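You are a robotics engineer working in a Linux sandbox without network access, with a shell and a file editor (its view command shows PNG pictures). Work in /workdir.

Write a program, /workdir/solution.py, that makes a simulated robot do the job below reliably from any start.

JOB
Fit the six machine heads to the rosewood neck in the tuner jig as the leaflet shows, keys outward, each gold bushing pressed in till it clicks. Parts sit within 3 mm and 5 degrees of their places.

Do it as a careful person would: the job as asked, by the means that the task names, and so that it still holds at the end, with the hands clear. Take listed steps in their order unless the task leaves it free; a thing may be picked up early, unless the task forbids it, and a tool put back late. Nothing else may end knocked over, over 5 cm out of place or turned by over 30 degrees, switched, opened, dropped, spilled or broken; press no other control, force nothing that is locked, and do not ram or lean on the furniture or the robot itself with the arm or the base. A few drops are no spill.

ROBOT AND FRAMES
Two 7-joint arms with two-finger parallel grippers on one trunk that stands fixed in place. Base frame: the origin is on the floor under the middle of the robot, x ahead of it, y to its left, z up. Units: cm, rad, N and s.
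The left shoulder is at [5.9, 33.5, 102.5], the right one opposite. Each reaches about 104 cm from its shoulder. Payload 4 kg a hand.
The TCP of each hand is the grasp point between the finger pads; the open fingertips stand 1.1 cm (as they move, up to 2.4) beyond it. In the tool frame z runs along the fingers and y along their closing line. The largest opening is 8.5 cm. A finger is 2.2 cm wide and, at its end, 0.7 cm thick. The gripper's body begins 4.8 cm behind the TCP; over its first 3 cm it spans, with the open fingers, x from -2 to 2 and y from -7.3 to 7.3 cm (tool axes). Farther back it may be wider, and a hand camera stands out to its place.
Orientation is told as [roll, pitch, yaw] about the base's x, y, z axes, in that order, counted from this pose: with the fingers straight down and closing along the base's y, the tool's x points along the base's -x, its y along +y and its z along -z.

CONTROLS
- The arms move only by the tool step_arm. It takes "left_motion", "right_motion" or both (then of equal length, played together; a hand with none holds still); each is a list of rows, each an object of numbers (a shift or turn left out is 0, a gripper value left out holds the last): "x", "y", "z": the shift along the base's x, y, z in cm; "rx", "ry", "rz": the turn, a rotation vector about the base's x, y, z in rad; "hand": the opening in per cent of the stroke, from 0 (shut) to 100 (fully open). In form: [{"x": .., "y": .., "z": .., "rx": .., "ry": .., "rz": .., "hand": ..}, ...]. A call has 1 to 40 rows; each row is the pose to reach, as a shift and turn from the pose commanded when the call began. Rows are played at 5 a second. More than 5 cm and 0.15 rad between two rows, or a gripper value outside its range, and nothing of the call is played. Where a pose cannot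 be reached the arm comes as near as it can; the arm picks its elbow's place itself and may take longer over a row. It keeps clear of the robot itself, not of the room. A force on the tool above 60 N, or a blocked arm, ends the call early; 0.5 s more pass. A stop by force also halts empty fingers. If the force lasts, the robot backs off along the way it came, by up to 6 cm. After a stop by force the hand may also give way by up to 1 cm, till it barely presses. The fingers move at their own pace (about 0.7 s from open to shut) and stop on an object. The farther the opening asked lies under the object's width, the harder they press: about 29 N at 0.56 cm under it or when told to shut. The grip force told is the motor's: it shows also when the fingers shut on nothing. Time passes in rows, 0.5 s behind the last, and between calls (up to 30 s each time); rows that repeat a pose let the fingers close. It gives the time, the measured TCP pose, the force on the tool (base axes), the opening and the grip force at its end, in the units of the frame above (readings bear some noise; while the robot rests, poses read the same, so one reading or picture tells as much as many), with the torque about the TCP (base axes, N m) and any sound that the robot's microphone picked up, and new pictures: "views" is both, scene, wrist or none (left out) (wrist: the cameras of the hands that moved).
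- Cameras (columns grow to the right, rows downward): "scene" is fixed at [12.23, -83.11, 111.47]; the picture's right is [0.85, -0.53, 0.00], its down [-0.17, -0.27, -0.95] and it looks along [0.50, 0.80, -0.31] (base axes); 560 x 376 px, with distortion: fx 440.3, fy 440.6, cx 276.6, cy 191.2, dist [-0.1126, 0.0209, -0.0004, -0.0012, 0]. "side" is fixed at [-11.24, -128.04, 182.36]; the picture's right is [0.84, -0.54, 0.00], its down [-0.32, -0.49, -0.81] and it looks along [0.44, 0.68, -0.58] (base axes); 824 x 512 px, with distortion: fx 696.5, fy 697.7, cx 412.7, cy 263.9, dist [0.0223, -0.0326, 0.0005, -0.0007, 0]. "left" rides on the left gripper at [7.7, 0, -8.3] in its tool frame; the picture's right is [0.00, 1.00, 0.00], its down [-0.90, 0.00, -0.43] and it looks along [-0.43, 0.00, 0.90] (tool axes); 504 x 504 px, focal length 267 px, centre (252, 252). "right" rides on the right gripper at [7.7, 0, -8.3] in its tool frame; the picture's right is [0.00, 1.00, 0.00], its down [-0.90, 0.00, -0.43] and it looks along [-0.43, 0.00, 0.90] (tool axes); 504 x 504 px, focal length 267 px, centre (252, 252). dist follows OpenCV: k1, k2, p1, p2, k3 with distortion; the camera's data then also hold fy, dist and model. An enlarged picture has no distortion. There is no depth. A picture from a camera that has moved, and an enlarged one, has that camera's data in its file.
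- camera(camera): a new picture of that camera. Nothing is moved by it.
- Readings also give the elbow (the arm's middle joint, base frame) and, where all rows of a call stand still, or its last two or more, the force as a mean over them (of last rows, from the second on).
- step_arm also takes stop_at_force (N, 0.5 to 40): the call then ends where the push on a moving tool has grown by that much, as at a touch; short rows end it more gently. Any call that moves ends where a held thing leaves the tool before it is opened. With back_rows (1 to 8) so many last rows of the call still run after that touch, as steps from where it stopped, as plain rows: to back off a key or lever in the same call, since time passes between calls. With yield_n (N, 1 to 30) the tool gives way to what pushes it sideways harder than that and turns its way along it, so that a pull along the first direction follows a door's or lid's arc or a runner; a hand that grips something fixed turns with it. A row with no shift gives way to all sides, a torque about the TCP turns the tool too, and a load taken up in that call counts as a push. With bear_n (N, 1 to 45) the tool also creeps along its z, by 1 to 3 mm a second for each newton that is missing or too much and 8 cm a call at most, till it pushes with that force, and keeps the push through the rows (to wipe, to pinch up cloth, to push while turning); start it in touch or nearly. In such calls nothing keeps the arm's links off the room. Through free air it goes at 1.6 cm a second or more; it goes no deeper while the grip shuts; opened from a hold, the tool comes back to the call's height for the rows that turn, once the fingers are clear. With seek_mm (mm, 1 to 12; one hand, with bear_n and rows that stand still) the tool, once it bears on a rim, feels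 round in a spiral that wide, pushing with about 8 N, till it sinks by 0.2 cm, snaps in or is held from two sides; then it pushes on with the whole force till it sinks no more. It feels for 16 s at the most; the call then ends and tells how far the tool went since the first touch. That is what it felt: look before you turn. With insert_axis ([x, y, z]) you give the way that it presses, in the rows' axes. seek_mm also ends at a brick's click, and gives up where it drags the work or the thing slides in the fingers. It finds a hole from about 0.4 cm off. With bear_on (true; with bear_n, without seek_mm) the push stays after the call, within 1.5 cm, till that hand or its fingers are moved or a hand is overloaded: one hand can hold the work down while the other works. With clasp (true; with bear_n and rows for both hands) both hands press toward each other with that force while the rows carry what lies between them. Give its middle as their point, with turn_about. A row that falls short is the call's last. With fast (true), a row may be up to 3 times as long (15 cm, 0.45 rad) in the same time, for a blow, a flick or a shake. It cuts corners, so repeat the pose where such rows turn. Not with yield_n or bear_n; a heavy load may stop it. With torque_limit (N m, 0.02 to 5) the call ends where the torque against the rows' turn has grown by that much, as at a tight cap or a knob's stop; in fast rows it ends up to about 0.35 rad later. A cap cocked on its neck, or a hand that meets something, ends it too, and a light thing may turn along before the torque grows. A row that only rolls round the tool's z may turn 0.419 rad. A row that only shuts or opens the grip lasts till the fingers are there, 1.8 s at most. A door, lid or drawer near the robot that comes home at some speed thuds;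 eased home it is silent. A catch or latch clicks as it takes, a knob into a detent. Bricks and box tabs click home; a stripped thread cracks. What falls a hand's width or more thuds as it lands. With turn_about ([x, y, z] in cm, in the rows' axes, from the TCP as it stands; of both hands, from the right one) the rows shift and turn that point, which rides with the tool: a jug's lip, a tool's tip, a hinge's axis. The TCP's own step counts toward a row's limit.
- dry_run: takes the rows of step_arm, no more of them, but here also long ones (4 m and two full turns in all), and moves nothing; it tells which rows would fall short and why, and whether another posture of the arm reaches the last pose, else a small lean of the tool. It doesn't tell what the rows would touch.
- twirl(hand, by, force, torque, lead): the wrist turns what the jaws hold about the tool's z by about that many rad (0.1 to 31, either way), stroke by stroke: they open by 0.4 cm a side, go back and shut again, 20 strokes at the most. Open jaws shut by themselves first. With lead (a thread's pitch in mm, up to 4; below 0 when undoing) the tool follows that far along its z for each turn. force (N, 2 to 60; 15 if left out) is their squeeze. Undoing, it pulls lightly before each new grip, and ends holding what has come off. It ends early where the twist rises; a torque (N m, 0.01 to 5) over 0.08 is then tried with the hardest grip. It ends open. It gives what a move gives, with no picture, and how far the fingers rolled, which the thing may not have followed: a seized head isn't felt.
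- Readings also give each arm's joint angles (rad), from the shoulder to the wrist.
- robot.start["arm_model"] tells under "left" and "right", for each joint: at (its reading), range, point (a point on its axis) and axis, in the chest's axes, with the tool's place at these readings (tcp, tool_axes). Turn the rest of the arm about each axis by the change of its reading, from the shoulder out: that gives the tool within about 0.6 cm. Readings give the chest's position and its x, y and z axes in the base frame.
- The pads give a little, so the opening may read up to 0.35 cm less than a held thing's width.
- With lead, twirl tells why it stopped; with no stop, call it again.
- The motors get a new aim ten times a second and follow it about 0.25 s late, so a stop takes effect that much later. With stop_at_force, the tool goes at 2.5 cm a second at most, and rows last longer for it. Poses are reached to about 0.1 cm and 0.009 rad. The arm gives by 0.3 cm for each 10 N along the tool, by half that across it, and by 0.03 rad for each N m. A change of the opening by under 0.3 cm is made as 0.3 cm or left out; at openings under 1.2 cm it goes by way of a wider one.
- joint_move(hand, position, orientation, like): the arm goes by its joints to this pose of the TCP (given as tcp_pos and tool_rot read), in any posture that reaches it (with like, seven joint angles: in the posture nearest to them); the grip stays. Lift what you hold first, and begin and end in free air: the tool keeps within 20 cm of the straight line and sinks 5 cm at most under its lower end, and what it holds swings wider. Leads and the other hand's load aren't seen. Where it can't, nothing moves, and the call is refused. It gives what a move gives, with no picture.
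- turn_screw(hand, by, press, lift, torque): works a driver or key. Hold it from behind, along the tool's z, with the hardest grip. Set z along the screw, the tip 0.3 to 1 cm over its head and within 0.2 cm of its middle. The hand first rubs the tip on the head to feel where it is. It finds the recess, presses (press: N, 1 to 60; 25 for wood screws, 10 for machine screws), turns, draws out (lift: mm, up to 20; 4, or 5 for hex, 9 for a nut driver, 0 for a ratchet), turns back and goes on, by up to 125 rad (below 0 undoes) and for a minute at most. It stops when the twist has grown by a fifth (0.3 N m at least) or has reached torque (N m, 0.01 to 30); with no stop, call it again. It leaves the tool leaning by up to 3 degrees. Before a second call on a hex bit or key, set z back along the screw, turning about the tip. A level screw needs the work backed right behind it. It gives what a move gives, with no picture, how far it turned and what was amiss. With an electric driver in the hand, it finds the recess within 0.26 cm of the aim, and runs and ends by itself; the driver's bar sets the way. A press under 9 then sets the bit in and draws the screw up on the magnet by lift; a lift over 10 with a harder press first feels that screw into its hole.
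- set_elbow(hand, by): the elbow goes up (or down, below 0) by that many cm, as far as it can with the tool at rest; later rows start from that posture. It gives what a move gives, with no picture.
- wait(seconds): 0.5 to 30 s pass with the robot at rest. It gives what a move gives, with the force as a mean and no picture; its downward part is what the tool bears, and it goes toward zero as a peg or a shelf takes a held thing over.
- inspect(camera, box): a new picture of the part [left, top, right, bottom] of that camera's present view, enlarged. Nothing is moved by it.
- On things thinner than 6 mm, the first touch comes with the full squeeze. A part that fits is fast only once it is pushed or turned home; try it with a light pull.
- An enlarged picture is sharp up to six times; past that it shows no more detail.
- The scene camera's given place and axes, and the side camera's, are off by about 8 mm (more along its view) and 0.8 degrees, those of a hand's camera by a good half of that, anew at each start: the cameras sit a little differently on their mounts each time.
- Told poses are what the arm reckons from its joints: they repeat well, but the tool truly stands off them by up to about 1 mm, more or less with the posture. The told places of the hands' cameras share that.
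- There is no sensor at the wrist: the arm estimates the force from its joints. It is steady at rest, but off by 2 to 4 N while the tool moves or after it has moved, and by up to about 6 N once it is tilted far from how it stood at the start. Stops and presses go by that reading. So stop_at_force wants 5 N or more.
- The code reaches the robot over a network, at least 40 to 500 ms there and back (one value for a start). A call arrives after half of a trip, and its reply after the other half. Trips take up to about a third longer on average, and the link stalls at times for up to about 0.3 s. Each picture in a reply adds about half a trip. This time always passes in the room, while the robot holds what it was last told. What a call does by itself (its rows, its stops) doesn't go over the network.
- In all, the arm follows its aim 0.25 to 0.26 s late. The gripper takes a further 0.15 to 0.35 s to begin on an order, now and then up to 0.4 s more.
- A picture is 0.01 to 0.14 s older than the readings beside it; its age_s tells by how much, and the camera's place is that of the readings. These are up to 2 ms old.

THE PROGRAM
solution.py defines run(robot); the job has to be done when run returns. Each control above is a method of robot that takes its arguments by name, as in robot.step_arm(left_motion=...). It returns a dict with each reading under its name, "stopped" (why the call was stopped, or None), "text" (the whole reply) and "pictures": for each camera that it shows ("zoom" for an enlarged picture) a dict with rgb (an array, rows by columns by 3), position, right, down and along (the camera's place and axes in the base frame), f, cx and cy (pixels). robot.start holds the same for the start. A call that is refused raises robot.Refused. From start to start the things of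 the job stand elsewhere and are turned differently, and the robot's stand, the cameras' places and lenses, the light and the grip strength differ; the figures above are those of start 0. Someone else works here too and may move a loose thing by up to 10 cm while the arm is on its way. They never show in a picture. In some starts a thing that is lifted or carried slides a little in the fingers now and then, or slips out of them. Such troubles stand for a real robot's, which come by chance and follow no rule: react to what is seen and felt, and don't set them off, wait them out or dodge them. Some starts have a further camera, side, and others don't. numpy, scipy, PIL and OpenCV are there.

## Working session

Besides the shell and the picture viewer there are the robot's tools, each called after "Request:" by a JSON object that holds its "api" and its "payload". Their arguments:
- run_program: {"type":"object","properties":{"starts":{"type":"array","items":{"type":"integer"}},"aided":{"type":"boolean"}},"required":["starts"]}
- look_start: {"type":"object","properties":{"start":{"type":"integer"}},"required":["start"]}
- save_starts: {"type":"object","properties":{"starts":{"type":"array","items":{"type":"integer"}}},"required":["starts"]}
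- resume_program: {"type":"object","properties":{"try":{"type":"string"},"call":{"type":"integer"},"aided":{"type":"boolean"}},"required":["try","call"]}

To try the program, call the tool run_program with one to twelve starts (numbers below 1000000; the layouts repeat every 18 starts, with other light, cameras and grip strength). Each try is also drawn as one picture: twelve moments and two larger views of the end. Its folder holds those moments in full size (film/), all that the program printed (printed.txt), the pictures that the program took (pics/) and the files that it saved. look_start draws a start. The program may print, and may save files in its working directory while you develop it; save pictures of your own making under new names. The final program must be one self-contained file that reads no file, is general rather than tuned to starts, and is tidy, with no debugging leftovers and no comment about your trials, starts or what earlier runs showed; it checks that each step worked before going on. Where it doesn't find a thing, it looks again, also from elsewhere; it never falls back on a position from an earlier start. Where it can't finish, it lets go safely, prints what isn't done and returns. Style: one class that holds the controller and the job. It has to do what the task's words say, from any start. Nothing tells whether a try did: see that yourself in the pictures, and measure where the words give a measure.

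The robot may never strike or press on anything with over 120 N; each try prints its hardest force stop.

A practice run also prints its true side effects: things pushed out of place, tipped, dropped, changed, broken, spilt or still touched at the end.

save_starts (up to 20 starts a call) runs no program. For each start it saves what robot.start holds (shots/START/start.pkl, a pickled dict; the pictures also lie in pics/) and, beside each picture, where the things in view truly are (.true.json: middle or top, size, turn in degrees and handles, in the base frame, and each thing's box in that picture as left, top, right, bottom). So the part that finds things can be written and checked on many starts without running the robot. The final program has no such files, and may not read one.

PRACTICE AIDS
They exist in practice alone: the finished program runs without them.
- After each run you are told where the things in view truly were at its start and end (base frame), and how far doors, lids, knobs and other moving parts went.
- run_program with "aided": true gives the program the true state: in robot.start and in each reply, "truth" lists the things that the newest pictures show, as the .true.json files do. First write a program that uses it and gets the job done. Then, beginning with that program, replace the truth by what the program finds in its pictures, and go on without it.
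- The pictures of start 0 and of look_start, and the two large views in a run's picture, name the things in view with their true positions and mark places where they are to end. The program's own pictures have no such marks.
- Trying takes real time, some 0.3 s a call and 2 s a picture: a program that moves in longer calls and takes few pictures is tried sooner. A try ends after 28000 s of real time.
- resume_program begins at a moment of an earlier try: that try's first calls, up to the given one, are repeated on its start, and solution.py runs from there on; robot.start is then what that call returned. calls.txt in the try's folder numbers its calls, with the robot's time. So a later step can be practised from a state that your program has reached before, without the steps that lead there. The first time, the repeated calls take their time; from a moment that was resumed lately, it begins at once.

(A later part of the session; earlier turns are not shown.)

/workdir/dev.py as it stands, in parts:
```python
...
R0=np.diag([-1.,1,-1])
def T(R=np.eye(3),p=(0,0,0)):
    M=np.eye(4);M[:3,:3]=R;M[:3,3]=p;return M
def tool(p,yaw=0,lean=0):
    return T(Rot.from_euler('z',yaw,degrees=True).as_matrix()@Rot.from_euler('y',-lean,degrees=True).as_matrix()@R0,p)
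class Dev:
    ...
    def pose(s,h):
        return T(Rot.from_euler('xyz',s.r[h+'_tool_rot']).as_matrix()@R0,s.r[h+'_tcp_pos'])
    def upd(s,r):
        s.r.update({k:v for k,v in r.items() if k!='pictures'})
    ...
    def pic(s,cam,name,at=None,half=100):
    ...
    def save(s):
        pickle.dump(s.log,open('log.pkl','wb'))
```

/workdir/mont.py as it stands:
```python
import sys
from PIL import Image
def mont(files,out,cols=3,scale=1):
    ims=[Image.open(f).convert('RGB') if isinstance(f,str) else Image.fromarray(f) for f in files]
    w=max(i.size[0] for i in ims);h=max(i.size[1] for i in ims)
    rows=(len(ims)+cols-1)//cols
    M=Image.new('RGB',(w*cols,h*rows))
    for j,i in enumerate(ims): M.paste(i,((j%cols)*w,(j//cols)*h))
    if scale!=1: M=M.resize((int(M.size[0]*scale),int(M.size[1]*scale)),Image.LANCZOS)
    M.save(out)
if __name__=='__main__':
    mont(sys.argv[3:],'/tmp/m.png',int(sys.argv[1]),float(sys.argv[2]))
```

View /tmp/m.png

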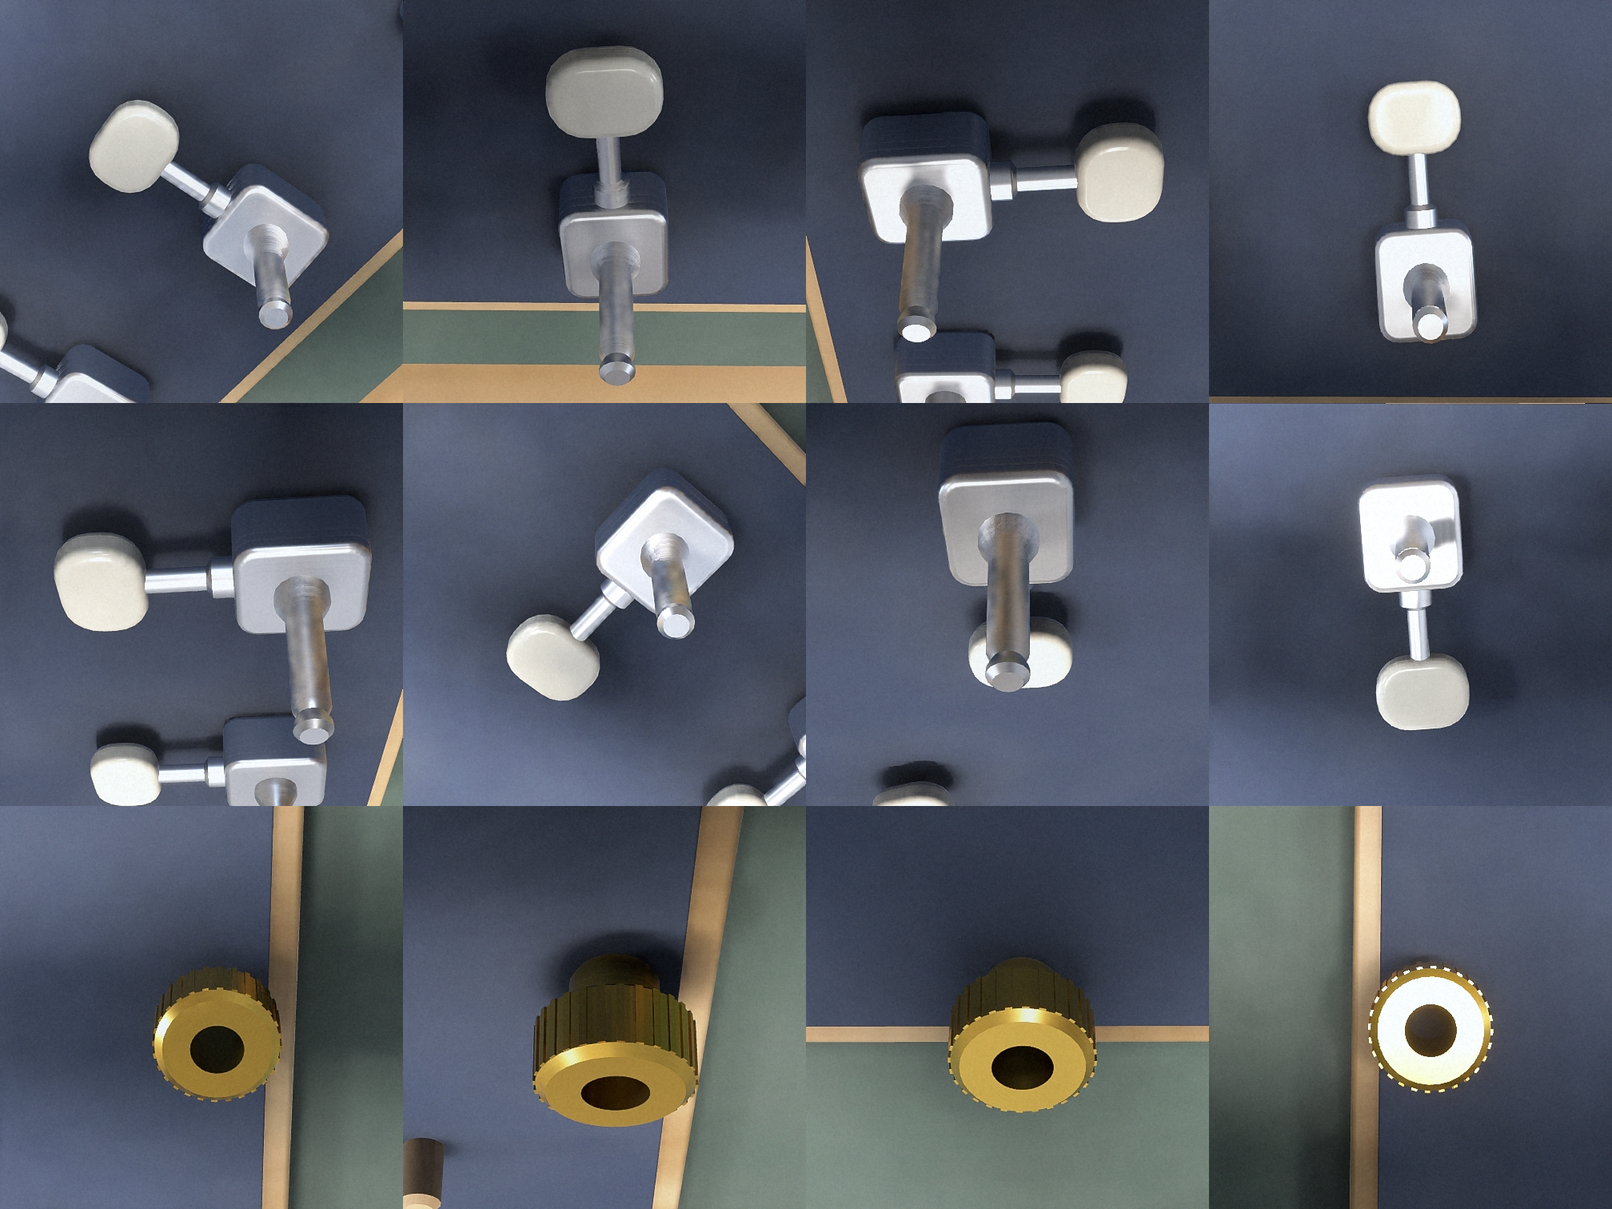

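```bash
cd /workdir; cat > vis.py <<'E'
import numpy as np, cv2, pickle
from scipy.spatial.transform import Rotation as Rot
from scipy.optimize import least_squares
from dev import T,R0
from mont import mont
def se(v): return T(Rot.from_rotvec(v[3:6]).as_matrix(),v[:3])
def camT(p):
    R=np.c_[p['right'],p['down'],p['along']]; u,_,vt=np.linalg.svd(R)
    return T(u@vt,p['position'])
def proj(p,C,P):
    c=(P-C[:3,3])@C[:3,:3]
    return c[...,:2]/c[...,2:]*p['f']+[p['cx'],p['cy']]
def back(p,C,uv,z):
    uv=np.asarray(uv,float)
    d=np.concatenate([(uv-[p['cx'],p['cy']])/p['f'],np.ones(uv.shape[:-1]+(1,))],-1)@C[:3,:3].T
    return C[:3,3]+d*((z-C[2,3])/d[...,2:])
def samp(img,uv):
    uv=(uv-0.5).astype(np.float32)
    return cv2.remap(img,uv[...,0],uv[...,1],cv2.INTER_LINEAR,borderMode=cv2.BORDER_REPLICATE)
def rect(cx,cy,a,b,z,n=8,m=0.8):
    s=np.linspace(-m,m,n); P=[];N=[]
    for dx,dy in[(1,0),(-1,0),(0,1),(0,-1)]:
        for t in s:
            P.append([cx+a/2*(dx+t*abs(dy)),cy+b/2*(dy+t*abs(dx)),z]);N.append([dx,dy,0])
    return np.array(P),np.array(N,float)
def normals(p,C,P,N,up=np.array([0,0,1.])):
    uv=proj(p,C,P); t=proj(p,C,P+0.01*np.cross(up,N))-uv; n=np.c_[t[:,1],-t[:,0]]; n/=np.linalg.norm(n,axis=1)[:,None]
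    n*=np.sign(np.sum(n*(proj(p,C,P+0.01*N)-uv),1))[:,None]
    return uv,n
def search(img,uv,n,r,pol=1):
    s=np.arange(-r,r+.01,0.5)
    v=samp(img,uv[:,None]+s[None,:,None]*n[:,None])
    g=(v[:,2:]-v[:,:-2]); g=np.linalg.norm(g,axis=2) if g.ndim==3 else g*pol
    k=np.clip(g.argmax(1),1,g.shape[1]-2); i=np.arange(len(k))
    a,b,c=g[i,k-1],g[i,k],g[i,k+1]
    d=s[k+1]+0.5*np.clip(0.5*(a-c)/np.minimum(a-2*b+c,-1e-6),-1,1)
    return uv+d[:,None]*n,b
E
cat > /tmp/c.py <<'E'
import sys; sys.path.insert(0,'/workdir')
from vis import *
L=[l for l in pickle.load(open('/workdir/runs/003_start4/log.pkl','rb')) if l['name']=='plate']
def model(q):
    Ps=[];Ns=[]
    for i in(-1,1):
        for j in(-1,0,1):
            P,N=rect(i*q[3]/2,j*q[4],q[5],q[6],0);Ps.append(P);Ns.append(-N)
    P,N=rect(q[10],q[11],q[8],q[9],0,16,.9);Ps.append(P);Ns.append(N)
    R=Rot.from_euler('z',q[7]).as_matrix()
    return np.vstack(Ps)@R.T+q[:3],np.vstack(Ns)@R.T
# init from blobs
obs=[]
for l in L:
    p=l['pic'];im=p['rgb'].astype(np.float32);C=camT(p)
    m=((im[...,2]-im[...,0])>25).astype(np.uint8)
    cs,h=cv2.findContours(m,cv2.RETR_CCOMP,cv2.CHAIN_APPROX_NONE)
    pts=[c[:,0].mean(0)+.5 for c,hh in zip(cs,h[0]) if hh[3]>=0 and cv2.contourArea(c)>500]
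    W=back(p,C,pts,75.5); l['img']=cv2.GaussianBlur(im[...,2],(0,0),.7)
    for w,uv in zip(W,pts): obs.append((l,uv,np.sign(w[0]-73),np.round((w[1]+2.9)/3.85)))
def f0(x):
    return np.concatenate([proj(l['pic'],camT(l['pic'])@se(x),x[6:9]+[i*x[9]/2,j*x[10],0])-uv for l,uv,i,j in obs])
s=least_squares(f0,np.r_[np.zeros(6),73,-2.9,75.5,4.6,3.85],loss='soft_l1');print(s.x.round(3),s.fun.std())
x=np.r_[s.x[:6],1,0,0,s.x[6:11],2.2,2.2,0,7.6,13.6,0,0]
def pp(p,x): return {**p,'f':p['f']*x[6],'cx':p['cx']+x[7],'cy':p['cy']+x[8]}
for r in(10,6,3,3):
    P,N=model(x[9:])
    for l in L:
        p=pp(l['pic'],x);uv,n=normals(p,camT(p)@se(x),P,N);l['e'],g=search(l['img'],uv,n,r,-1);l['n']=n;l['w']=(g>8)&(np.abs(uv-252).max(1)<248)
    def f(x):
        P,N=model(x[9:])
        return np.concatenate([np.sum((proj(pp(l['pic'],x),camT(l['pic'])@se(x),P)-l['e'])*l['n'],1)[l['w']] for l in L]+[x[7:9]*100])
    s=least_squares(f,x,loss='cauchy',x_scale='jac');x=s.x;print(x.round(4),np.median(abs(s.fun)))
P,N=model(x[9:])
for l in L:
    g=lambda v:np.sum((proj(pp(l['pic'],x),camT(l['pic'])@se(x),(P-x[9:12])@Rot.from_rotvec(v[3:]).as_matrix().T+x[9:12]+v[:3])-l['e'])*l['n'],1)[l['w']]
    s=least_squares(g,np.zeros(6),loss='cauchy',f_scale=.3);print(s.x[:3].round(3),np.degrees(s.x[3:]).round(2),np.median(abs(s.fun)).round(2),l['w'].sum(),l['r']['left_joint angles'])
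np.save('/tmp/x4.npy',x)
E
python3 /tmp/c.py
```

```text
[-2.0900e-01 -2.1000e-01  2.4300e-01 -6.0000e-03  7.0000e-03 -1.0000e-03
  7.3041e+01 -3.1360e+00  7.5892e+01  4.9890e+00  3.9840e+00] 0.8354581087656698
[-2.09400e-01 -2.09800e-01  2.43000e-01 -5.70000e-03  6.60000e-03
 -1.00000e-03  1.00000e+00  0.00000e+00  0.00000e+00  7.30405e+01
 -3.13650e+00  7.58921e+01  4.98860e+00  3.98440e+00  2.20000e+00
  2.20000e+00 -0.00000e+00  7.60000e+00  1.38947e+01 -0.00000e+00
  4.95000e-02] 1.847287326000071
[-2.28800e-01 -2.28800e-01  1.54200e-01 -6.20000e-03  6.60000e-03
  1.20000e-03  1.00090e+00 -1.00000e-03  8.00000e-04  7.30340e+01
 -3.15030e+00  7.59841e+01  4.98880e+00  3.99080e+00  2.38200e+00
  2.17260e+00 -6.40000e-03  7.53740e+00  1.39320e+01 -4.22300e-01
 -1.31000e-02] 0.4167451656934184
[-2.26700e-01 -2.36100e-01  1.39900e-01 -6.60000e-03  6.60000e-03
  1.00000e-03  1.00110e+00 -1.00000e-03  5.00000e-04  7.30341e+01
 -3.15030e+00  7.59929e+01  4.98790e+00  3.99060e+00  2.38310e+00
  2.17210e+00 -6.30000e-03  7.55520e+00  1.39285e+01 -4.85000e-01
 -9.90000e-03] 0.41624690012189125
[-2.24900e-01 -2.32000e-01  1.38900e-01 -6.40000e-03  6.50000e-03
  1.20000e-03  1.00130e+00 -1.00000e-03  6.00000e-04  7.30322e+01
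 -3.15030e+00  7.59934e+01  4.98780e+00  3.99020e+00  2.38300e+00
  2.17180e+00 -6.40000e-03  7.54830e+00  1.39277e+01 -4.89600e-01
 -9.80000e-03] 0.40940258940675456
[0.065 0.002 0.002] [ 0.19 -0.14  0.04] 0.18 248 [0.284, 1.056, -0.935, 0.937, 0.932, 1.356, 2.119]
[ 0.002 -0.01   0.021] [ 0.08 -0.05 -0.03] 0.29 247 [0.12, 0.944, -0.925, 1.363, 1.114, 1.044, 1.969]
[ 0.03 -0.01  0.02] [ 0.27 -0.01  0.17] 0.36 223 [0.295, 1.134, -0.801, 1.04, 1.189, 1.035, 1.943]
[ 0.005  0.01  -0.001] [ 0.18 -0.09  0.11] 0.15 230 [0.257, 1.025, -0.778, 1.009, 0.93, 1.351, 1.466]
[-0.002 -0.007 -0.019] [ 0.19 -0.09  0.06] 0.15 212 [0.15, 1.068, -0.798, 0.869, 0.689, 1.415, 1.016]
[ 0.004 -0.013 -0.02 ] [ 0.03 -0.27 -0.02] 0.16 229 [0.14, 0.862, -0.684, 1.216, 0.527, 1.065, 0.054]
[ 0.008 -0.025 -0.011] [ 0.   -0.09 -0.04] 0.14 240 [0.424, 0.764, -0.265, 1.379, 0.545, 0.784, -0.939]
[-0.003 -0.024 -0.039] [ 0.08 -0.13  0.02] 0.18 238 [0.55, 0.887, -0.133, 1.288, 0.698, 0.642, -1.11]
[-0.015  0.005  0.012] [-0.03  0.1  -0.02] 0.14 223 [0.607, 1.045, -0.021, 0.717, 0.281, 1.408, -1.714]
[-0.094  0.067  0.037] [ 0.05  0.16 -0.17] 0.27 247 [0.353, 0.827, -0.072, 1.168, -0.089, 1.028, -2.285]
[-0.074  0.039 -0.014] [ 0.04  0.26 -0.18] 0.26 244 [0.316, 0.93, -0.133, 1.148, -0.239, 0.742, -2.314]
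[-0.014  0.005  0.025] [-0.    0.08 -0.03] 0.13 222 [0.614, 1.045, 0.005, 0.717, 0.258, 1.407, -1.707]
[ 0.024  0.017 -0.041] [ 0.18 -0.19  0.02] 0.2 237 [0.218, 0.967, -0.6, 1.018, 0.478, 1.117, 0.143]
```

```bash
cd /workdir; cat > /tmp/c.py <<'E'
import sys; sys.path.insert(0,'/workdir')
from vis import *
LL=pickle.load(open('/workdir/runs/003_start4/log.pkl','rb'))
x=np.load('/tmp/x4.npy');X=se(x)
def ortho(l,c,yaw,z,ext,res=60):
    p=l['pic'];u=np.arange(ext[0],ext[1],1/res);v=np.arange(ext[2],ext[3],1/res)
    U,V=np.meshgrid(u,v);cs,sn=np.cos(yaw),np.sin(yaw)
    P=np.stack([c[0]+cs*U-sn*V,c[1]+sn*U+cs*V,np.full_like(U,z)],-1)
    return samp(p['rgb'],proj(p,camT(p)@X,P))
H=[l for l in LL if l['name']=='head']
# hand-picked post tips (montage px)
tips=[(276,318),(617,376),(917,331),(1431,327),(314,736),(678,625),(1008,677),(1412,567)]
def tri(L,pts):
    uv=[(np.array(t)-[403.2*(i%4),403.2*(i//4)])/.8 for i,t in enumerate(pts)]
    s=least_squares(lambda P:np.concatenate([proj(l['pic'],camT(l['pic'])@X,P)-u for l,u in zip(L,uv)]),[56,20,77.]);return s.x.round(3),s.fun.round(0)
print(tri(H,tips))
btn=[(134,150),(605,100),(1121,181),(1415,120),(101,592),(552,662),(1020,660),(1422,697)]
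print(tri(H,btn))
ims=[]
for z in(76.1,76.2,76.3):
    ims.append(np.mean([ortho(l,(56,20.5),np.radians(4),z,(-1.6,4.6,-1.6,1.6),100).astype(float) for l in H],0).astype(np.uint8))
ims.append(ortho(H[3],(56,20.5),np.radians(4),76.2,(-1.6,4.6,-1.6,1.6),100))
for im in ims:
    for k in range(10,620,50): im[:8,k]=(255,0,0)
    for k in range(10,320,50): im[k,:8]=(255,0,0)
P=[l for l in LL if l['name']=='plate']
ims.append(cv2.resize(P[2]['pic']['rgb'][90:410],(504,320)))
ims.append(cv2.resize(P[10]['pic']['rgb'][90:410],(504,320)))
mont(ims,'/tmp/m.png',2)
E
python3 /tmp/c.py
```

```text
(array([56.106, 20.602, 79.136]), array([ 1., -1.,  2.,  2.,  4.,  3., -2., -4.,  3., -1.,  0., -3.,  6.,
        1., -1., -3.]))
(array([59.42 , 20.818, 76.056]), array([ 0., -0.,  2.,  1.,  4.,  3., -1., -7.,  3.,  0.,  2., -1.,  4.,
       -0., -1., -4.]))
```

View /tmp/m.png

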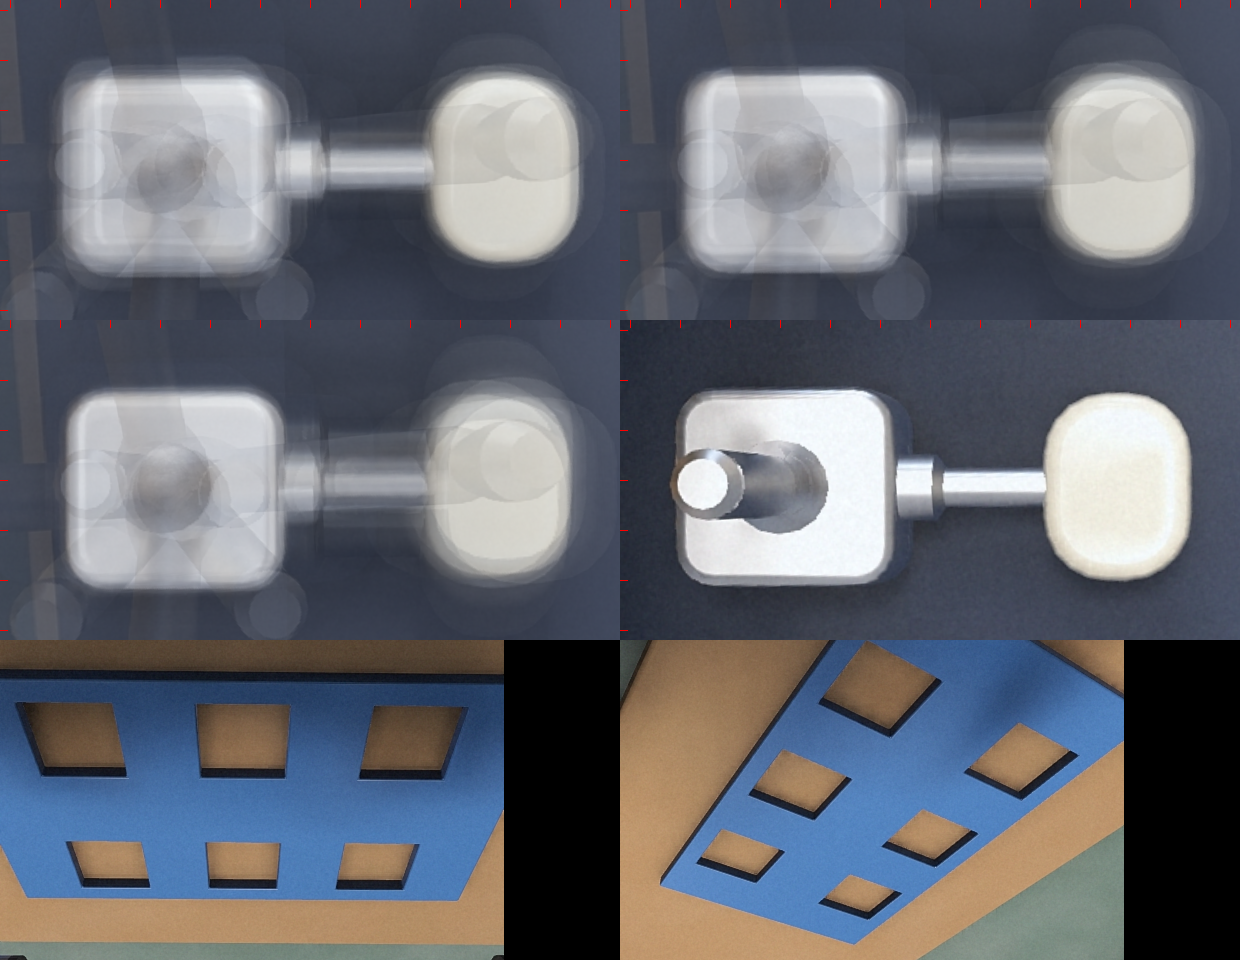

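```bash
cd /workdir; cat >> dev.py <<'E'
def split(R,h):
    z=-R[:,2]; ax=np.cross([0,0,1],z); s=np.linalg.norm(ax)
    v=ax/s*np.arctan2(s,z[2]) if s>1e-9 else np.zeros(3)
    Y=Rot.from_rotvec(-v).as_matrix()@R@R0; yaw=np.degrees(np.arctan2(Y[1,0],Y[0,0]))
    lo=-25 if h=='left' else -335
    return np.r_[v[:2],np.radians((yaw-lo)%360+lo)]
def join(a): return Rot.from_rotvec([a[0],a[1],0]).as_matrix()@Rot.from_euler('z',a[2]).as_matrix()@R0
def tipz(w): return 1.05+np.sqrt(5.715**2-(w/2-.49)**2)-4.30
def corner(p,yaw,lean,w,side=None):
    M=tool((0,0,0),yaw,lean); side=np.sign(lean) if side is None else side
    M[:3,3]=np.array(p)-M[:3,:3]@[1.1*side,0,tipz(w)]; return M
class Dev2(Dev):
    def __init__(s,robot):
        super().__init__(robot); s.aim={h:s.pose(h) for h in('left','right')}
    def rep(s,h,r,M):
        Q=s.pose(h)
        print(h[0],'t',r['time_s'],r[h+'_tcp_pos'],'e',np.round(Q[:3,3]-M[:3,3],2),np.round(Rot.from_matrix(Q[:3,:3]@M[:3,:3].T).as_rotvec(),3),'F',r[h+'_contact_force'],r[h+'_ft_torque'],'op',r[h+'_opening'],r[h+'_finger_force'],r['stopped'] or '',*[l for l in r['text'].split('\n') if not l.startswith(('left_','right_','chest','time','truth')) and 'allow a turn' not in l])
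    def go(s,h,M,op=None,v=4,hold=1,**kw):
        P=s.aim[h]; d=M[:3,3]-P[:3,3]; a,b=split(P[:3,:3],h),split(M[:3,:3],h)
        n=int(max(np.linalg.norm(d)/v,np.linalg.norm(b-a)/.135))+1
        rows=[]
        for i in list(range(1,n+1))+[n]*hold:
            rv=Rot.from_matrix(join(a+(b-a)*i/n)@P[:3,:3].T).as_rotvec()
            row=dict(zip(['x','y','z','rx','ry','rz'],map(float,np.r_[d*i/n,rv])))
            if op is not None: row['hand']=float(op/8.5*100)
            rows.append(row)
        r=s.robot.step_arm(**{h+'_motion':rows},**kw); s.upd(r); s.rep(h,r,M)
        s.aim[h]=M.copy() if not r['stopped'] and 'out of reach' not in r['text'] and 'bear_n' not in kw else s.pose(h)
        return r
    def by(s,h,d,**kw): return s.go(h,T(p=d)@s.aim[h],**kw)
    def grip(s,h,w): return s.go(h,s.aim[h],op=w,hold=0)
    def fine(s,h,M,n=3):
        for _ in range(n):
            e=M[:3,3]-s.pose(h)[:3,3]
            if np.linalg.norm(e)<.025: break
            s.by(h,e); print('   fine',np.round(s.pose(h)[:3,3]-M[:3,3],2))
    def fixed(s,cam,name,at,half=40):
        p=s.robot.start['pictures'][cam]; c=np.array([p['right'],p['down'],p['along']])@(np.array(at)-p['position'])
        u,v=c[:2]/c[2]*p['f']+[p['cx'],p['cy']]
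        p=s.robot.inspect(camera=cam,box=[int(u-half*1.5),int(v-half),int(u+half*1.5),int(v+half)])['pictures']['zoom']
        s.log.append(dict(name=name,cam=cam,pic=p,r={k:v for k,v in s.r.items() if k not in('pictures','text')}))
E
cat > solution.py <<'E'
import sys; sys.path.insert(0,'/workdir')
from dev import *
def run(robot):
    d=Dev2(robot); L='left'
    d.go('right',tool([45,-45,100]))
    hd=np.array([57.8,-4,75.6])
    for off,yaw,lean in [((0,0,8),0,0),((0,0,8),0,30),((0,3,8),80,25),((0,3,8),170,-25),((0,3,8),180,25),((0,3,8),270,25)]:
        d.go(L,tool(hd+off,yaw,lean))
        d.pic(L,'neck',hd,130)
    for y in(-25,-45):
        for off,yaw,lean in [((0,0,10),0,30),((0,0,12),-90,-25)]:
            hd=np.array([56,y,76.]);d.go('right',tool(hd+off,yaw,lean));d.pic('right','neck2')
    d.go('right',tool([70,-44,86],0,30));d.pic('right','cradle')
    d.go('right',tool([70,-44,86],-90,-10));d.pic('right','cradle')
    d.go('right',tool([45,-45,100]))
    d.go(L,tool([66,-16,84],180,-25))
    for o in [8.5,5,2.6,2,0]:
        d.grip(L,o); d.pic(L,'fing',(252,350),150); d.fixed('scene','fside',[64,-16,90],55)
    # body grip
    w=2.0
    P=np.array([56.1,14.6,75.0])
    G=corner(P+[-.5,0,.55],180,-22,w)
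    d.go(L,T(p=(0,0,6))@G,op=3.0); d.pic(L,'pre',P+[1.5,0,1.3],70)
    d.go(L,G,v=1.5,stop_at_force=8); d.fine(L,G); d.pic(L,'at',P+[1.5,0,1.3],90)
    d.grip(L,0); d.pic(L,'held',P+[1.5,0,1.3],90); d.fixed('scene','hside',P+[0,0,2],32)
    d.by(L,(0,0,6),v=2)
    Q=np.array([75.53,0.83,75.6]); G=corner(Q+[-.5,0,.55],180,-22,w)
    d.go(L,T(p=(0,0,6))@G); d.go(L,T(p=(0,0,1.2))@G); d.fine(L,T(p=(0,0,1.2))@G); d.pic(L,'hover',Q+[0,0,1.3],130)
    d.by(L,(0,0,-1.6),v=.15,stop_at_force=6); print('z',d.pose(L)[2,3]-G[2,3]); d.pic(L,'down',Q+[0,0,1.3],130); d.fixed('scene','hside',Q+[0,0,2],32)
    d.grip(L,2.8); d.by(L,(0,0,6),v=2); d.pic(L,'placed',Q+[0,0,1.3],100)
    # post grip
    P=np.array([56.1,20.6,75.0]); w=.6
    G=corner(P+[-.3,0,1.9],184,-22,w)
    d.go(L,T(p=(0,0,6))@G,op=2.0); d.go(L,G,v=1.5,stop_at_force=8); d.fine(L,G); d.pic(L,'at',P+[1.5,0,1.3],90)
    d.grip(L,0); d.pic(L,'held',P+[1.5,0,1.3],90)
    d.by(L,(0,0,6),v=2)
    Q=np.array([75.5,-3.17,75.6]); G=corner(Q+[-.3,0,1.9],180,-22,w)
    d.go(L,T(p=(0,0,6))@G); d.go(L,T(p=(0,0,1.2))@G); d.fine(L,T(p=(0,0,1.2))@G); d.pic(L,'hover',Q+[0,0,1.3],130)
    d.by(L,(0,0,-1.6),v=.15,stop_at_force=6); print('z',d.pose(L)[2,3]-G[2,3]); d.pic(L,'down',Q+[0,0,1.3],130)
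    d.grip(L,2.); d.by(L,(0,0,6),v=2); d.pic(L,'placed',Q+[0,0,1.3],100)
    # bushing
    P=np.array([72.2,28.95,75.0]); w=1.6
    G=corner(P+[-.35,0,.5],180,-22,w)
    d.go(L,T(p=(0,0,7))@G,op=2.6); d.go(L,G,v=1.5,stop_at_force=8); d.fine(L,G); d.pic(L,'at',P+[0,0,1.3],60)
    d.grip(L,0); d.pic(L,'held',P+[0,0,1.3],60)
    d.by(L,(0,0,7),v=2)
    Q=np.array([75.53,0.83,79.7]); G=corner(Q+[-.35,0,.5],180,-22,w)
    d.go(L,T(p=(0,0,3))@G); d.pic(L,'hover',Q,90); d.go(L,T(p=(0,0,.6))@G); d.fine(L,T(p=(0,0,.6))@G); d.pic(L,'hover',Q,90); d.fixed('scene','hside',Q,32)
    d.by(L,(0,0,-2.2),v=.15,stop_at_force=6); print('z',d.pose(L)[2,3]-G[2,3]); d.pic(L,'down',Q,90)
    d.grip(L,2.4); d.by(L,(0,0,4),v=2); d.pic(L,'placed',Q,90); d.fixed('scene','hside',Q,32)
    d.save()
E
```

```text
(no output)
```

Request:
{"api": "run_program", "payload": {"starts": [4]}}

```text
start 4: the program ran to its end; ended at 163 s after 106 calls; force stops 0; side effects: none; picture: runs/004_start4/film.png
truly, at the start (base frame, cm): tuner jig middle [73.0, -21.5, 76.0], turned -90.0 degrees; rosewood neck middle [56.2, -25.3, 75.3], turned -94.0 degrees; machine head middle [57.5, 26.6, 76.9], turned -86.0 degrees; machine head middle [57.5, 20.6, 76.9], turned -86.0 degrees; machine head middle [57.5, 14.5, 76.9], turned -90.0 degrees; machine head middle [65.5, 12.0, 76.9], turned -11.0 degrees; machine head middle [66.6, 19.0, 76.9], turned 113.0 degrees; machine head middle [58.3, 9.5, 76.0], turned -99.0 degrees; gold bushing middle [71.8, 17.6, 75.6], turned 69.0 degrees; gold bushing middle [78.8, 11.2, 75.6], turned 3.0 degrees; gold bushing middle [72.4, 10.2, 74.7], turned 159.0 degrees; gold bushing middle [82.5, 29.3, 75.6], turned 49.0 degrees; gold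 bushing middle [72.1, 28.9, 75.6], turned -2.0 degrees; gold bushing middle [81.0, 14.5, 75.6], turned -180.0 degrees; grey t-shirt middle [66.5, 45.6, 78.1], its own corners (two of the hem, then the upper outer ends) [[52.9, 50.0, 74.2], [66.5, 47.4, 74.1], [57.9, 37.9, 74.3], [59.5, 53.5, 74.1]], the middle of its top edge [80.4, 44.7, 74.9], 13% lying open; tuner board middle [68.5, 20.5, 74.9], turned -90.0 degrees
truly, at the end (base frame, cm): tuner jig middle [73.0, -21.4, 76.0], turned -90.0 degrees; rosewood neck middle [56.2, -25.3, 75.3], turned -94.0 degrees; machine head middle [57.5, 26.6, 76.9], turned -86.0 degrees; machine head middle [76.9, -3.2, 77.4], turned -91.0 degrees; machine head middle [76.9, 0.9, 77.4], turned -90.0 degrees; machine head middle [65.5, 12.0, 76.9], turned -11.0 degrees; machine head middle [66.6, 19.0, 76.9], turned 113.0 degrees; machine head middle [58.3, 9.5, 76.0], turned -99.0 degrees; gold bushing middle [71.8, 17.6, 75.6], turned 69.0 degrees; gold bushing middle [78.8, 11.2, 75.6], turned 3.0 degrees; gold bushing middle [72.4, 10.2, 74.7], turned 159.0 degrees; gold bushing middle [82.5, 29.3, 75.6], turned 49.0 degrees; gold bushing middle [75.4, 0.9, 77.8], turned 1.0 degrees; gold bushing middle [81.0, 14.5, 75.6], turned 180.0 degrees; tuner board middle [68.5, 20.5, 74.9], turned -90.0 degrees; machine head leaflet middle [101.7, -13.7, 87.3], turned -93.0 degrees
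 in row 12 (left hand): the force on the tool changed by as much as was asked; the commanded pose now lies on the row's line, as far along as the tool got
z -0.054646268690163424
l t 125.6 [75.34, -3.2, 80.12] e [ 0.    0.   -0.02] [0. 0. 0.] F [-0.6, 0.0, 2.8] [-0.14, 0.14, 0.21] op 2.0 0.2 
l t 127.5 [75.31, -3.2, 86.1] e [-0.03  0.   -0.04] [0. 0. 0.] F [-0.1, 1.2, 1.3] [-0.27, 0.11, 0.02] op 2.0 0.1 
l t 131.0 [71.95, 28.99, 85.22] e [0.   0.04 0.03] [ 0.     0.003 -0.001] F [-2.7, 0.9, 2.8] [-0.23, -0.13, 0.15] op 2.59 0.0 
l t 134.8 [71.94, 28.92, 78.19] e [-0.01 -0.03  0.  ] [ 0.     0.003 -0.001] F [-1.5, 0.6, 1.4] [-0.22, -0.07, 0.23] op 2.59 0.1 
l t 136.1 [71.94, 28.92, 78.17] e [-0.02 -0.06 -0.02] [ 0.     0.003 -0.001] F [-1.5, 0.7, 1.5] [-0.22, -0.07, 0.23] op 2.59 0.0 
   fine [-0.01 -0.03 -0.02]
l t 137.3 [72.01, 28.98, 78.16] e [ 0.04 -0.03 -0.05] [ 0.     0.003 -0.001] F [-1.2, 0.2, 1.0] [-0.19, -0.02, 0.25] op 2.59 0.0 
   fine [ 0.06  0.03 -0.03]
l t 138.5 [71.92, 29.0, 78.21] e [ 0.01  0.02 -0.03] [ 0.     0.003 -0.002] F [-0.6, 0.1, 2.6] [-0.12, 0.14, 0.27] op 2.59 0.1 
   fine [-0.03  0.05  0.02]
l t 140.5 [71.92, 29.01, 78.2] e [ 0.01  0.03 -0.04] [ 0.     0.003 -0.001] F [-0.9, 0.0, 2.3] [-0.1, 0.1, 0.27] op 1.59 35.5 
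l t 142.8 [71.89, 29.0, 85.19] e [-0.02  0.02 -0.05] [0.002 0.003 0.   ] F [-1.3, 2.4, 2.7] [-0.44, 0.03, 0.03] op 1.59 35.4 
l t 146.2 [75.32, 0.92, 85.88] e [ 0.04  0.09 -0.01] [-0.     0.002  0.001] F [-0.6, 0.2, 2.3] [-0.1, 0.09, 0.16] op 1.59 35.2 
l t 148.0 [75.26, 0.94, 83.37] e [-0.02  0.11 -0.12] [0.002 0.004 0.   ] F [1.0, -0.7, 1.8] [-0.07, 0.3, 0.16] op 1.59 35.9 
l t 150.0 [75.27, 0.72, 83.62] e [-0.03  0.    0.01] [0.002 0.002 0.   ] F [-0.4, 1.7, 0.2] [-0.43, 0.04, 0.0] op 1.59 36.3 
   fine [-0.01 -0.11  0.13]
l t 151.2 [75.38, 0.81, 83.47] e [ 0.07 -0.02 -0.01] [0.002 0.003 0.   ] F [-0.5, 0.5, 2.5] [-0.28, 0.13, 0.11] op 1.59 35.6 
   fine [ 0.1  -0.02 -0.02]
l t 152.5 [75.23, 0.83, 83.54] e [ 0.02 -0.02  0.04] [0.002 0.002 0.   ] F [-0.3, 1.5, 1.3] [-0.37, 0.1, 0.02] op 1.59 35.2 
   fine [-0.05  0.    0.05]
l t 157.6 [75.2, 0.84, 81.31] e [-0.01 -0.01  0.01] [0.002 0.003 0.   ] F [-0.8, -0.5, 2.7] [-0.18, 0.13, 0.26] op 1.59 36.3 
z -1.579774228796751
l t 159.9 [75.21, 0.84, 81.34] e [ 0.   -0.01  0.04] [0.002 0.002 0.   ] F [-0.9, -0.5, 2.9] [-0.18, 0.13, 0.27] op 2.41 0.0 
l t 161.5 [75.22, 0.83, 85.3] e [ 0.01 -0.02  0.  ] [0.002 0.002 0.   ] F [-0.5, 0.3, 1.7] [-0.19, 0.07, 0.11] op 2.41 0.1
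```

```bash
cd /workdir/runs/004_start4; cut -c1-170 printed.txt | sed -n '21,58p'; python3 - <<'E'
import pickle,sys
sys.path.insert(0,'/workdir')
from mont import mont
L=pickle.load(open('log.pkl','rb'))
print([(i,l['name']) for i,l in enumerate(L)])
mont([l['pic']['rgb'] for l in L if l['name'] in('pre','held','hover','down','placed')][:12],'/tmp/m.png',4,0.8)
E
```

```text
l t 71.3 [55.69, 14.61, 84.26] e [-0.02  0.01  0.03] [-0.002 -0.002  0.003] F [-1.1, 0.9, 1.9] [-0.26, -0.05, 0.08] op 3.0 0.1 
l t 75.2 [55.69, 14.56, 78.2] e [-0.02 -0.04 -0.03] [ 0.    -0.     0.002] F [-1.7, 0.0, 1.6] [-0.1, -0.08, 0.13] op 3.0 0.1 
l t 76.5 [55.77, 14.61, 78.23] e [ 0.05 -0.03 -0.02] [ 0.    -0.001  0.004] F [-1.2, -0.5, 2.1] [-0.06, 0.02, 0.13] op 3.0 0.1 
   fine [0.06 0.01 0.  ]
l t 77.7 [55.62, 14.64, 78.24] e [-0.04  0.01 -0.01] [ 0.    -0.001  0.002] F [0.1, -0.1, 1.3] [-0.1, 0.19, 0.08] op 3.0 0.2 
   fine [-0.09  0.04  0.01]
l t 79.0 [55.76, 14.64, 78.21] e [ 0.02  0.05 -0.03] [ 0.    -0.     0.004] F [-2.0, 0.0, 3.1] [-0.14, 0.02, 0.04] op 3.0 0.0 
   fine [ 0.05  0.04 -0.02]
l t 81.2 [55.76, 14.63, 78.23] e [ 0.02  0.04 -0.01] [ 0.    -0.002  0.002] F [-1.9, -0.1, 3.3] [-0.14, 0.02, 0.05] op 2.0 35.7 
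l t 84.0 [55.72, 14.61, 84.26] e [-0.02  0.02  0.02] [ 0.    -0.002  0.002] F [-1.4, 1.7, 0.4] [-0.37, 0.01, 0.13] op 2.0 35.5 
l t 86.3 [75.11, 0.82, 84.84] e [-0.03 -0.01  0.01] [ 0.    -0.002  0.004] F [-2.5, 0.8, 1.0] [-0.29, -0.19, 0.1] op 2.0 36.2 
l t 87.8 [75.12, 0.81, 80.02] e [-0.02 -0.02 -0.01] [ 0.    -0.002  0.004] F [-0.1, 1.6, 0.9] [-0.31, 0.25, 0.03] op 2.0 35.6 
l t 89.0 [75.12, 0.82, 80.01] e [-0.03 -0.03 -0.02] [ 0.    -0.002  0.004] F [-0.1, 1.6, 0.9] [-0.3, 0.25, 0.03] op 2.0 35.6 
   fine [-0.02 -0.01 -0.02]
l t 92.8 [75.18, 0.78, 78.77] e [ 0.03 -0.07  0.34] [-0.002 -0.003  0.003] F [0.1, -0.5, 6.1] [-0.2, 0.19, 0.05] op 2.0 36.6 
z -0.05643437231744031
l t 95.7 [75.18, 0.78, 78.76] e [ 0.03 -0.07  0.33] [ 0.    -0.002  0.004] F [-0.4, -0.2, 1.1] [-0.09, 0.11, 0.1] op 2.77 0.1 
l t 97.5 [75.16, 0.85, 84.47] e [0.01 0.   0.04] [ 0.    -0.002  0.004] F [-1.2, -1.6, 1.4] [0.14, -0.04, 0.11] op 2.77 0.2 
l t 100.5 [55.87, 20.61, 85.67] e [-0.03  0.    0.08] [ 0.    -0.002 -0.005] F [-0.4, -0.7, 2.5] [0.02, 0.13, 0.27] op 1.96 0.0 
l t 103.9 [55.89, 20.63, 79.61] e [-0.01  0.02  0.02] [ 0.    -0.002  0.004] F [-1.0, -0.6, 2.4] [-0.02, 0.19, 0.28] op 1.96 0.1 
l t 105.2 [55.91, 20.62, 79.64] e [0.01 0.04 0.06] [ 0.    -0.002  0.004] F [-1.0, -0.5, 2.5] [-0.02, 0.18, 0.28] op 1.96 0.1 
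   fine [0.01 0.01 0.05]
l t 106.4 [55.9, 20.64, 79.51] e [ 0.01  0.07 -0.02] [ 0.    -0.002  0.004] F [-0.7, 1.3, 3.5] [-0.26, 0.29, 0.17] op 1.96 0.0 
   fine [ 0.    0.03 -0.08]
l t 107.7 [55.99, 20.52, 79.62] e [ 0.1  -0.02  0.  ] [ 0.    -0.002  0.004] F [-0.1, 1.4, 2.7] [-0.28, 0.34, 0.15] op 1.96 0.0 
   fine [ 0.09 -0.09  0.03]
l t 109.7 [55.98, 20.54, 79.59] e [ 0.09  0.   -0.03] [ 0.    -0.002  0.004] F [-0.1, 1.4, 2.6] [-0.29, 0.34, 0.15] op 0.59 34.0 
l t 112.0 [55.95, 20.54, 85.66] e [0.06 0.   0.04] [ 0.    -0.002  0.004] F [-0.6, 0.3, -1.9] [-0.12, -0.23, 0.14] op 0.59 34.0 
l t 114.7 [75.3, -3.11, 86.24] e [0.   0.06 0.05] [-0.004 -0.004 -0.001] F [-2.0, 0.8, 1.6] [-0.21, 0.05, 0.14] op 0.59 33.6 
l t 116.2 [75.35, -3.1, 81.46] e [0.05 0.07 0.07] [-0.002 -0.    -0.001] F [-1.5, 1.3, 1.2] [-0.22, -0.06, 0.04] op 0.59 33.7 
l t 117.4 [75.31, -3.22, 81.3] e [ 0.06  0.02 -0.03] [-0. -0. -0.] F [-0.9, 1.9, 0.2] [-0.28, -0.05, 0.02] op 0.59 34.1 
   fine [ 0.01 -0.05 -0.09]
l t 118.7 [75.29, -3.16, 81.42] e [ 0.06  0.03 -0.  ] [-0.002 -0.    -0.001] F [-0.5, 1.5, -0.5] [-0.24, -0.04, 0.05] op 0.59 33.8 
   fine [-0.01  0.01  0.03]
l t 119.9 [75.29, -3.16, 81.41] e [0.05 0.04 0.01] [-0.002 -0.    -0.001] F [-0.6, 1.4, -0.5] [-0.24, -0.04, 0.04] op 0.59 34.5 
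   fine [-0.01  0.01  0.02]
l t 123.7 [75.34, -3.2, 80.14] e [ 0.1  -0.    0.34] [-0.002 -0.006  0.001] F [0.0, -0.5, 3.4] [-0.13, 0.05, 0.25] op 0.59 33.7 stopped in row 12 (left hand): the force o
z -0.054646268690163424
[(0, 'neck'), (1, 'neck'), (2, 'neck'), (3, 'neck'), (4, 'neck'), (5, 'neck'), (6, 'neck2'), (7, 'neck2'), (8, 'neck2'), (9, 'neck2'), (10, 'cradle'), (11, 'cradle'), (12, 'fing'), (13, 'fside'), (14, 'fing'), (15, 'fside'), (16, 'fing'), (17, 'fside'), (18, 'fing'), (19, 'fside'), (20, 'fing'), (21, 'fside'), (22, 'pre'), (23, 'at'), (24, 'held'), (25, 'hside'), (26, 'hover'), (27, 'down'), (28, 'hside'), (29, 'placed'), (30, 'at'), (31, 'held'), (32, 'hover'), (33, 'down'), (34, 'placed'), (35, 'at'), (36, 'held'), (37, 'hover'), (38, 'hover'), (39, 'hside'), (40, 'down'), (41, 'placed'), (42, 'hside')]
```

View /tmp/m.png

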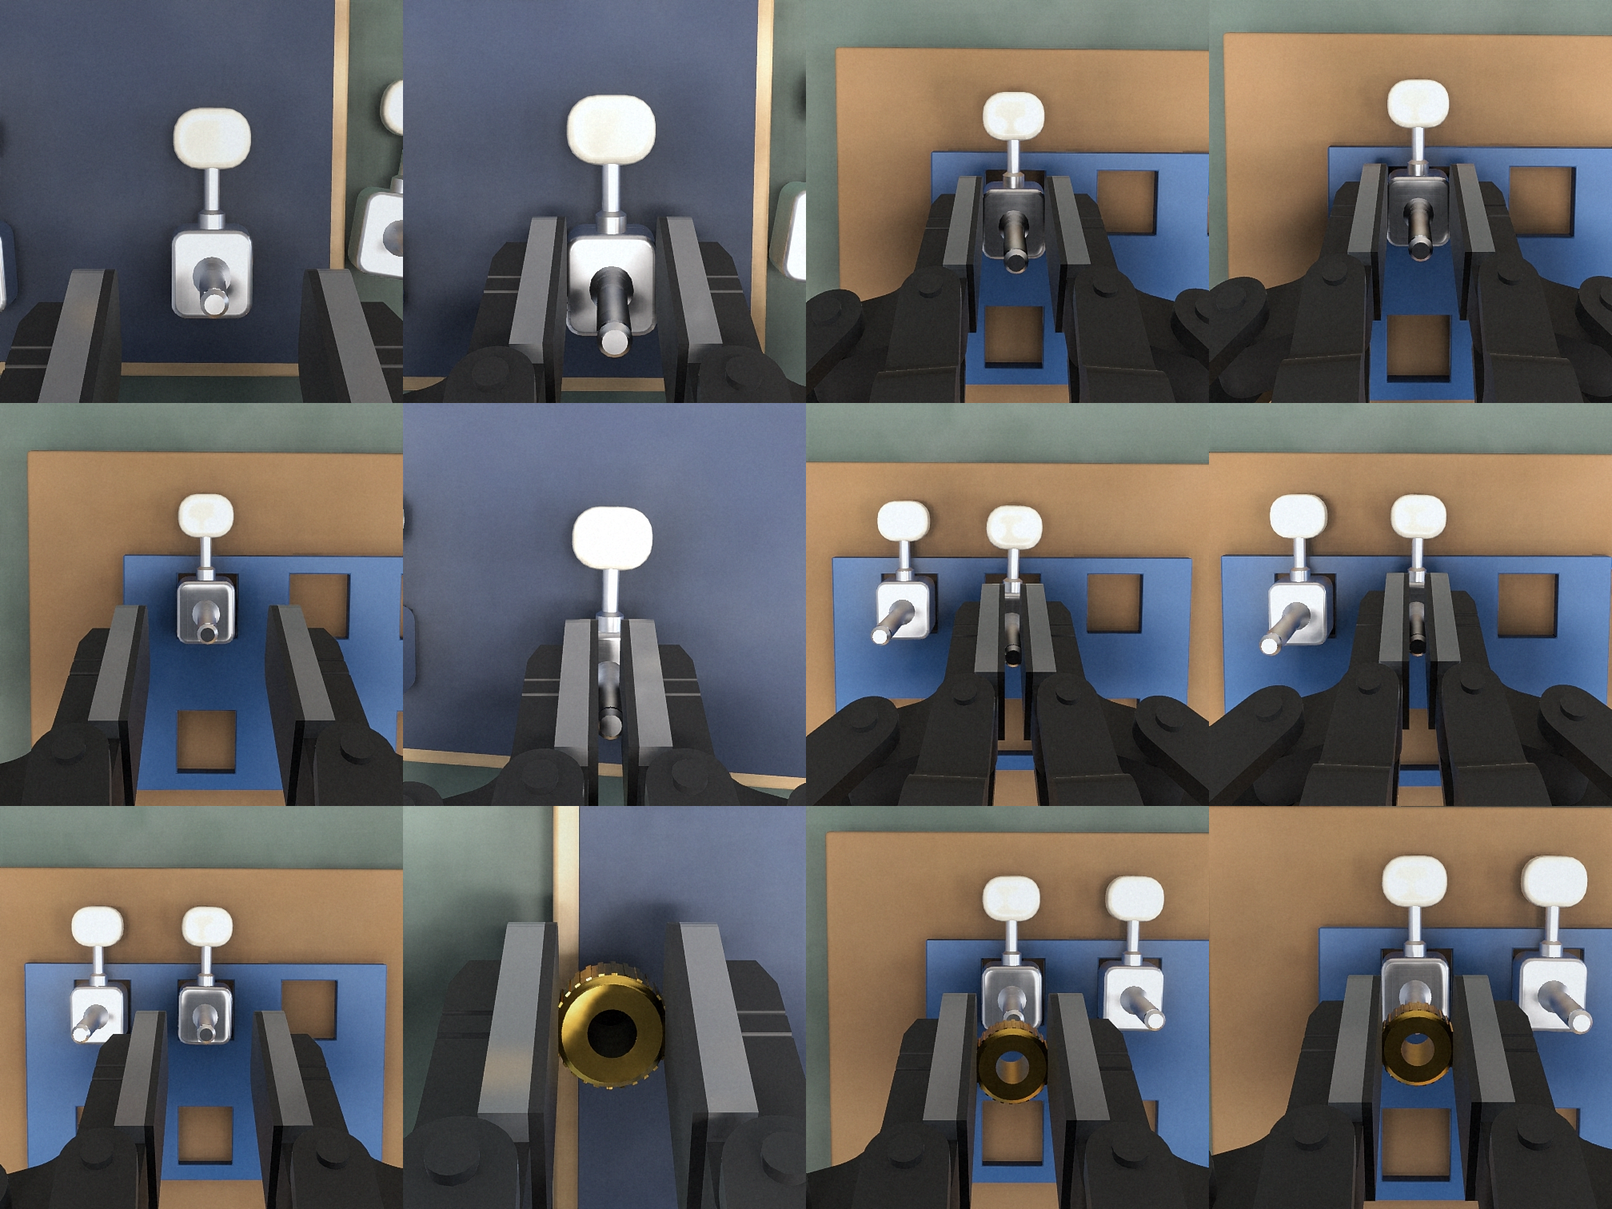

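```bash
cd /workdir/runs/004_start4; python3 - <<'E'
import pickle,sys,cv2
sys.path.insert(0,'/workdir')
from mont import mont
L=pickle.load(open('log.pkl','rb'))
mont([L[i]['pic']['rgb'] for i in (1,2,3,6,8,10,11,16,17,25,39,42)],'/tmp/m.png',4,0.72)
E
```

```text
(no output)
```

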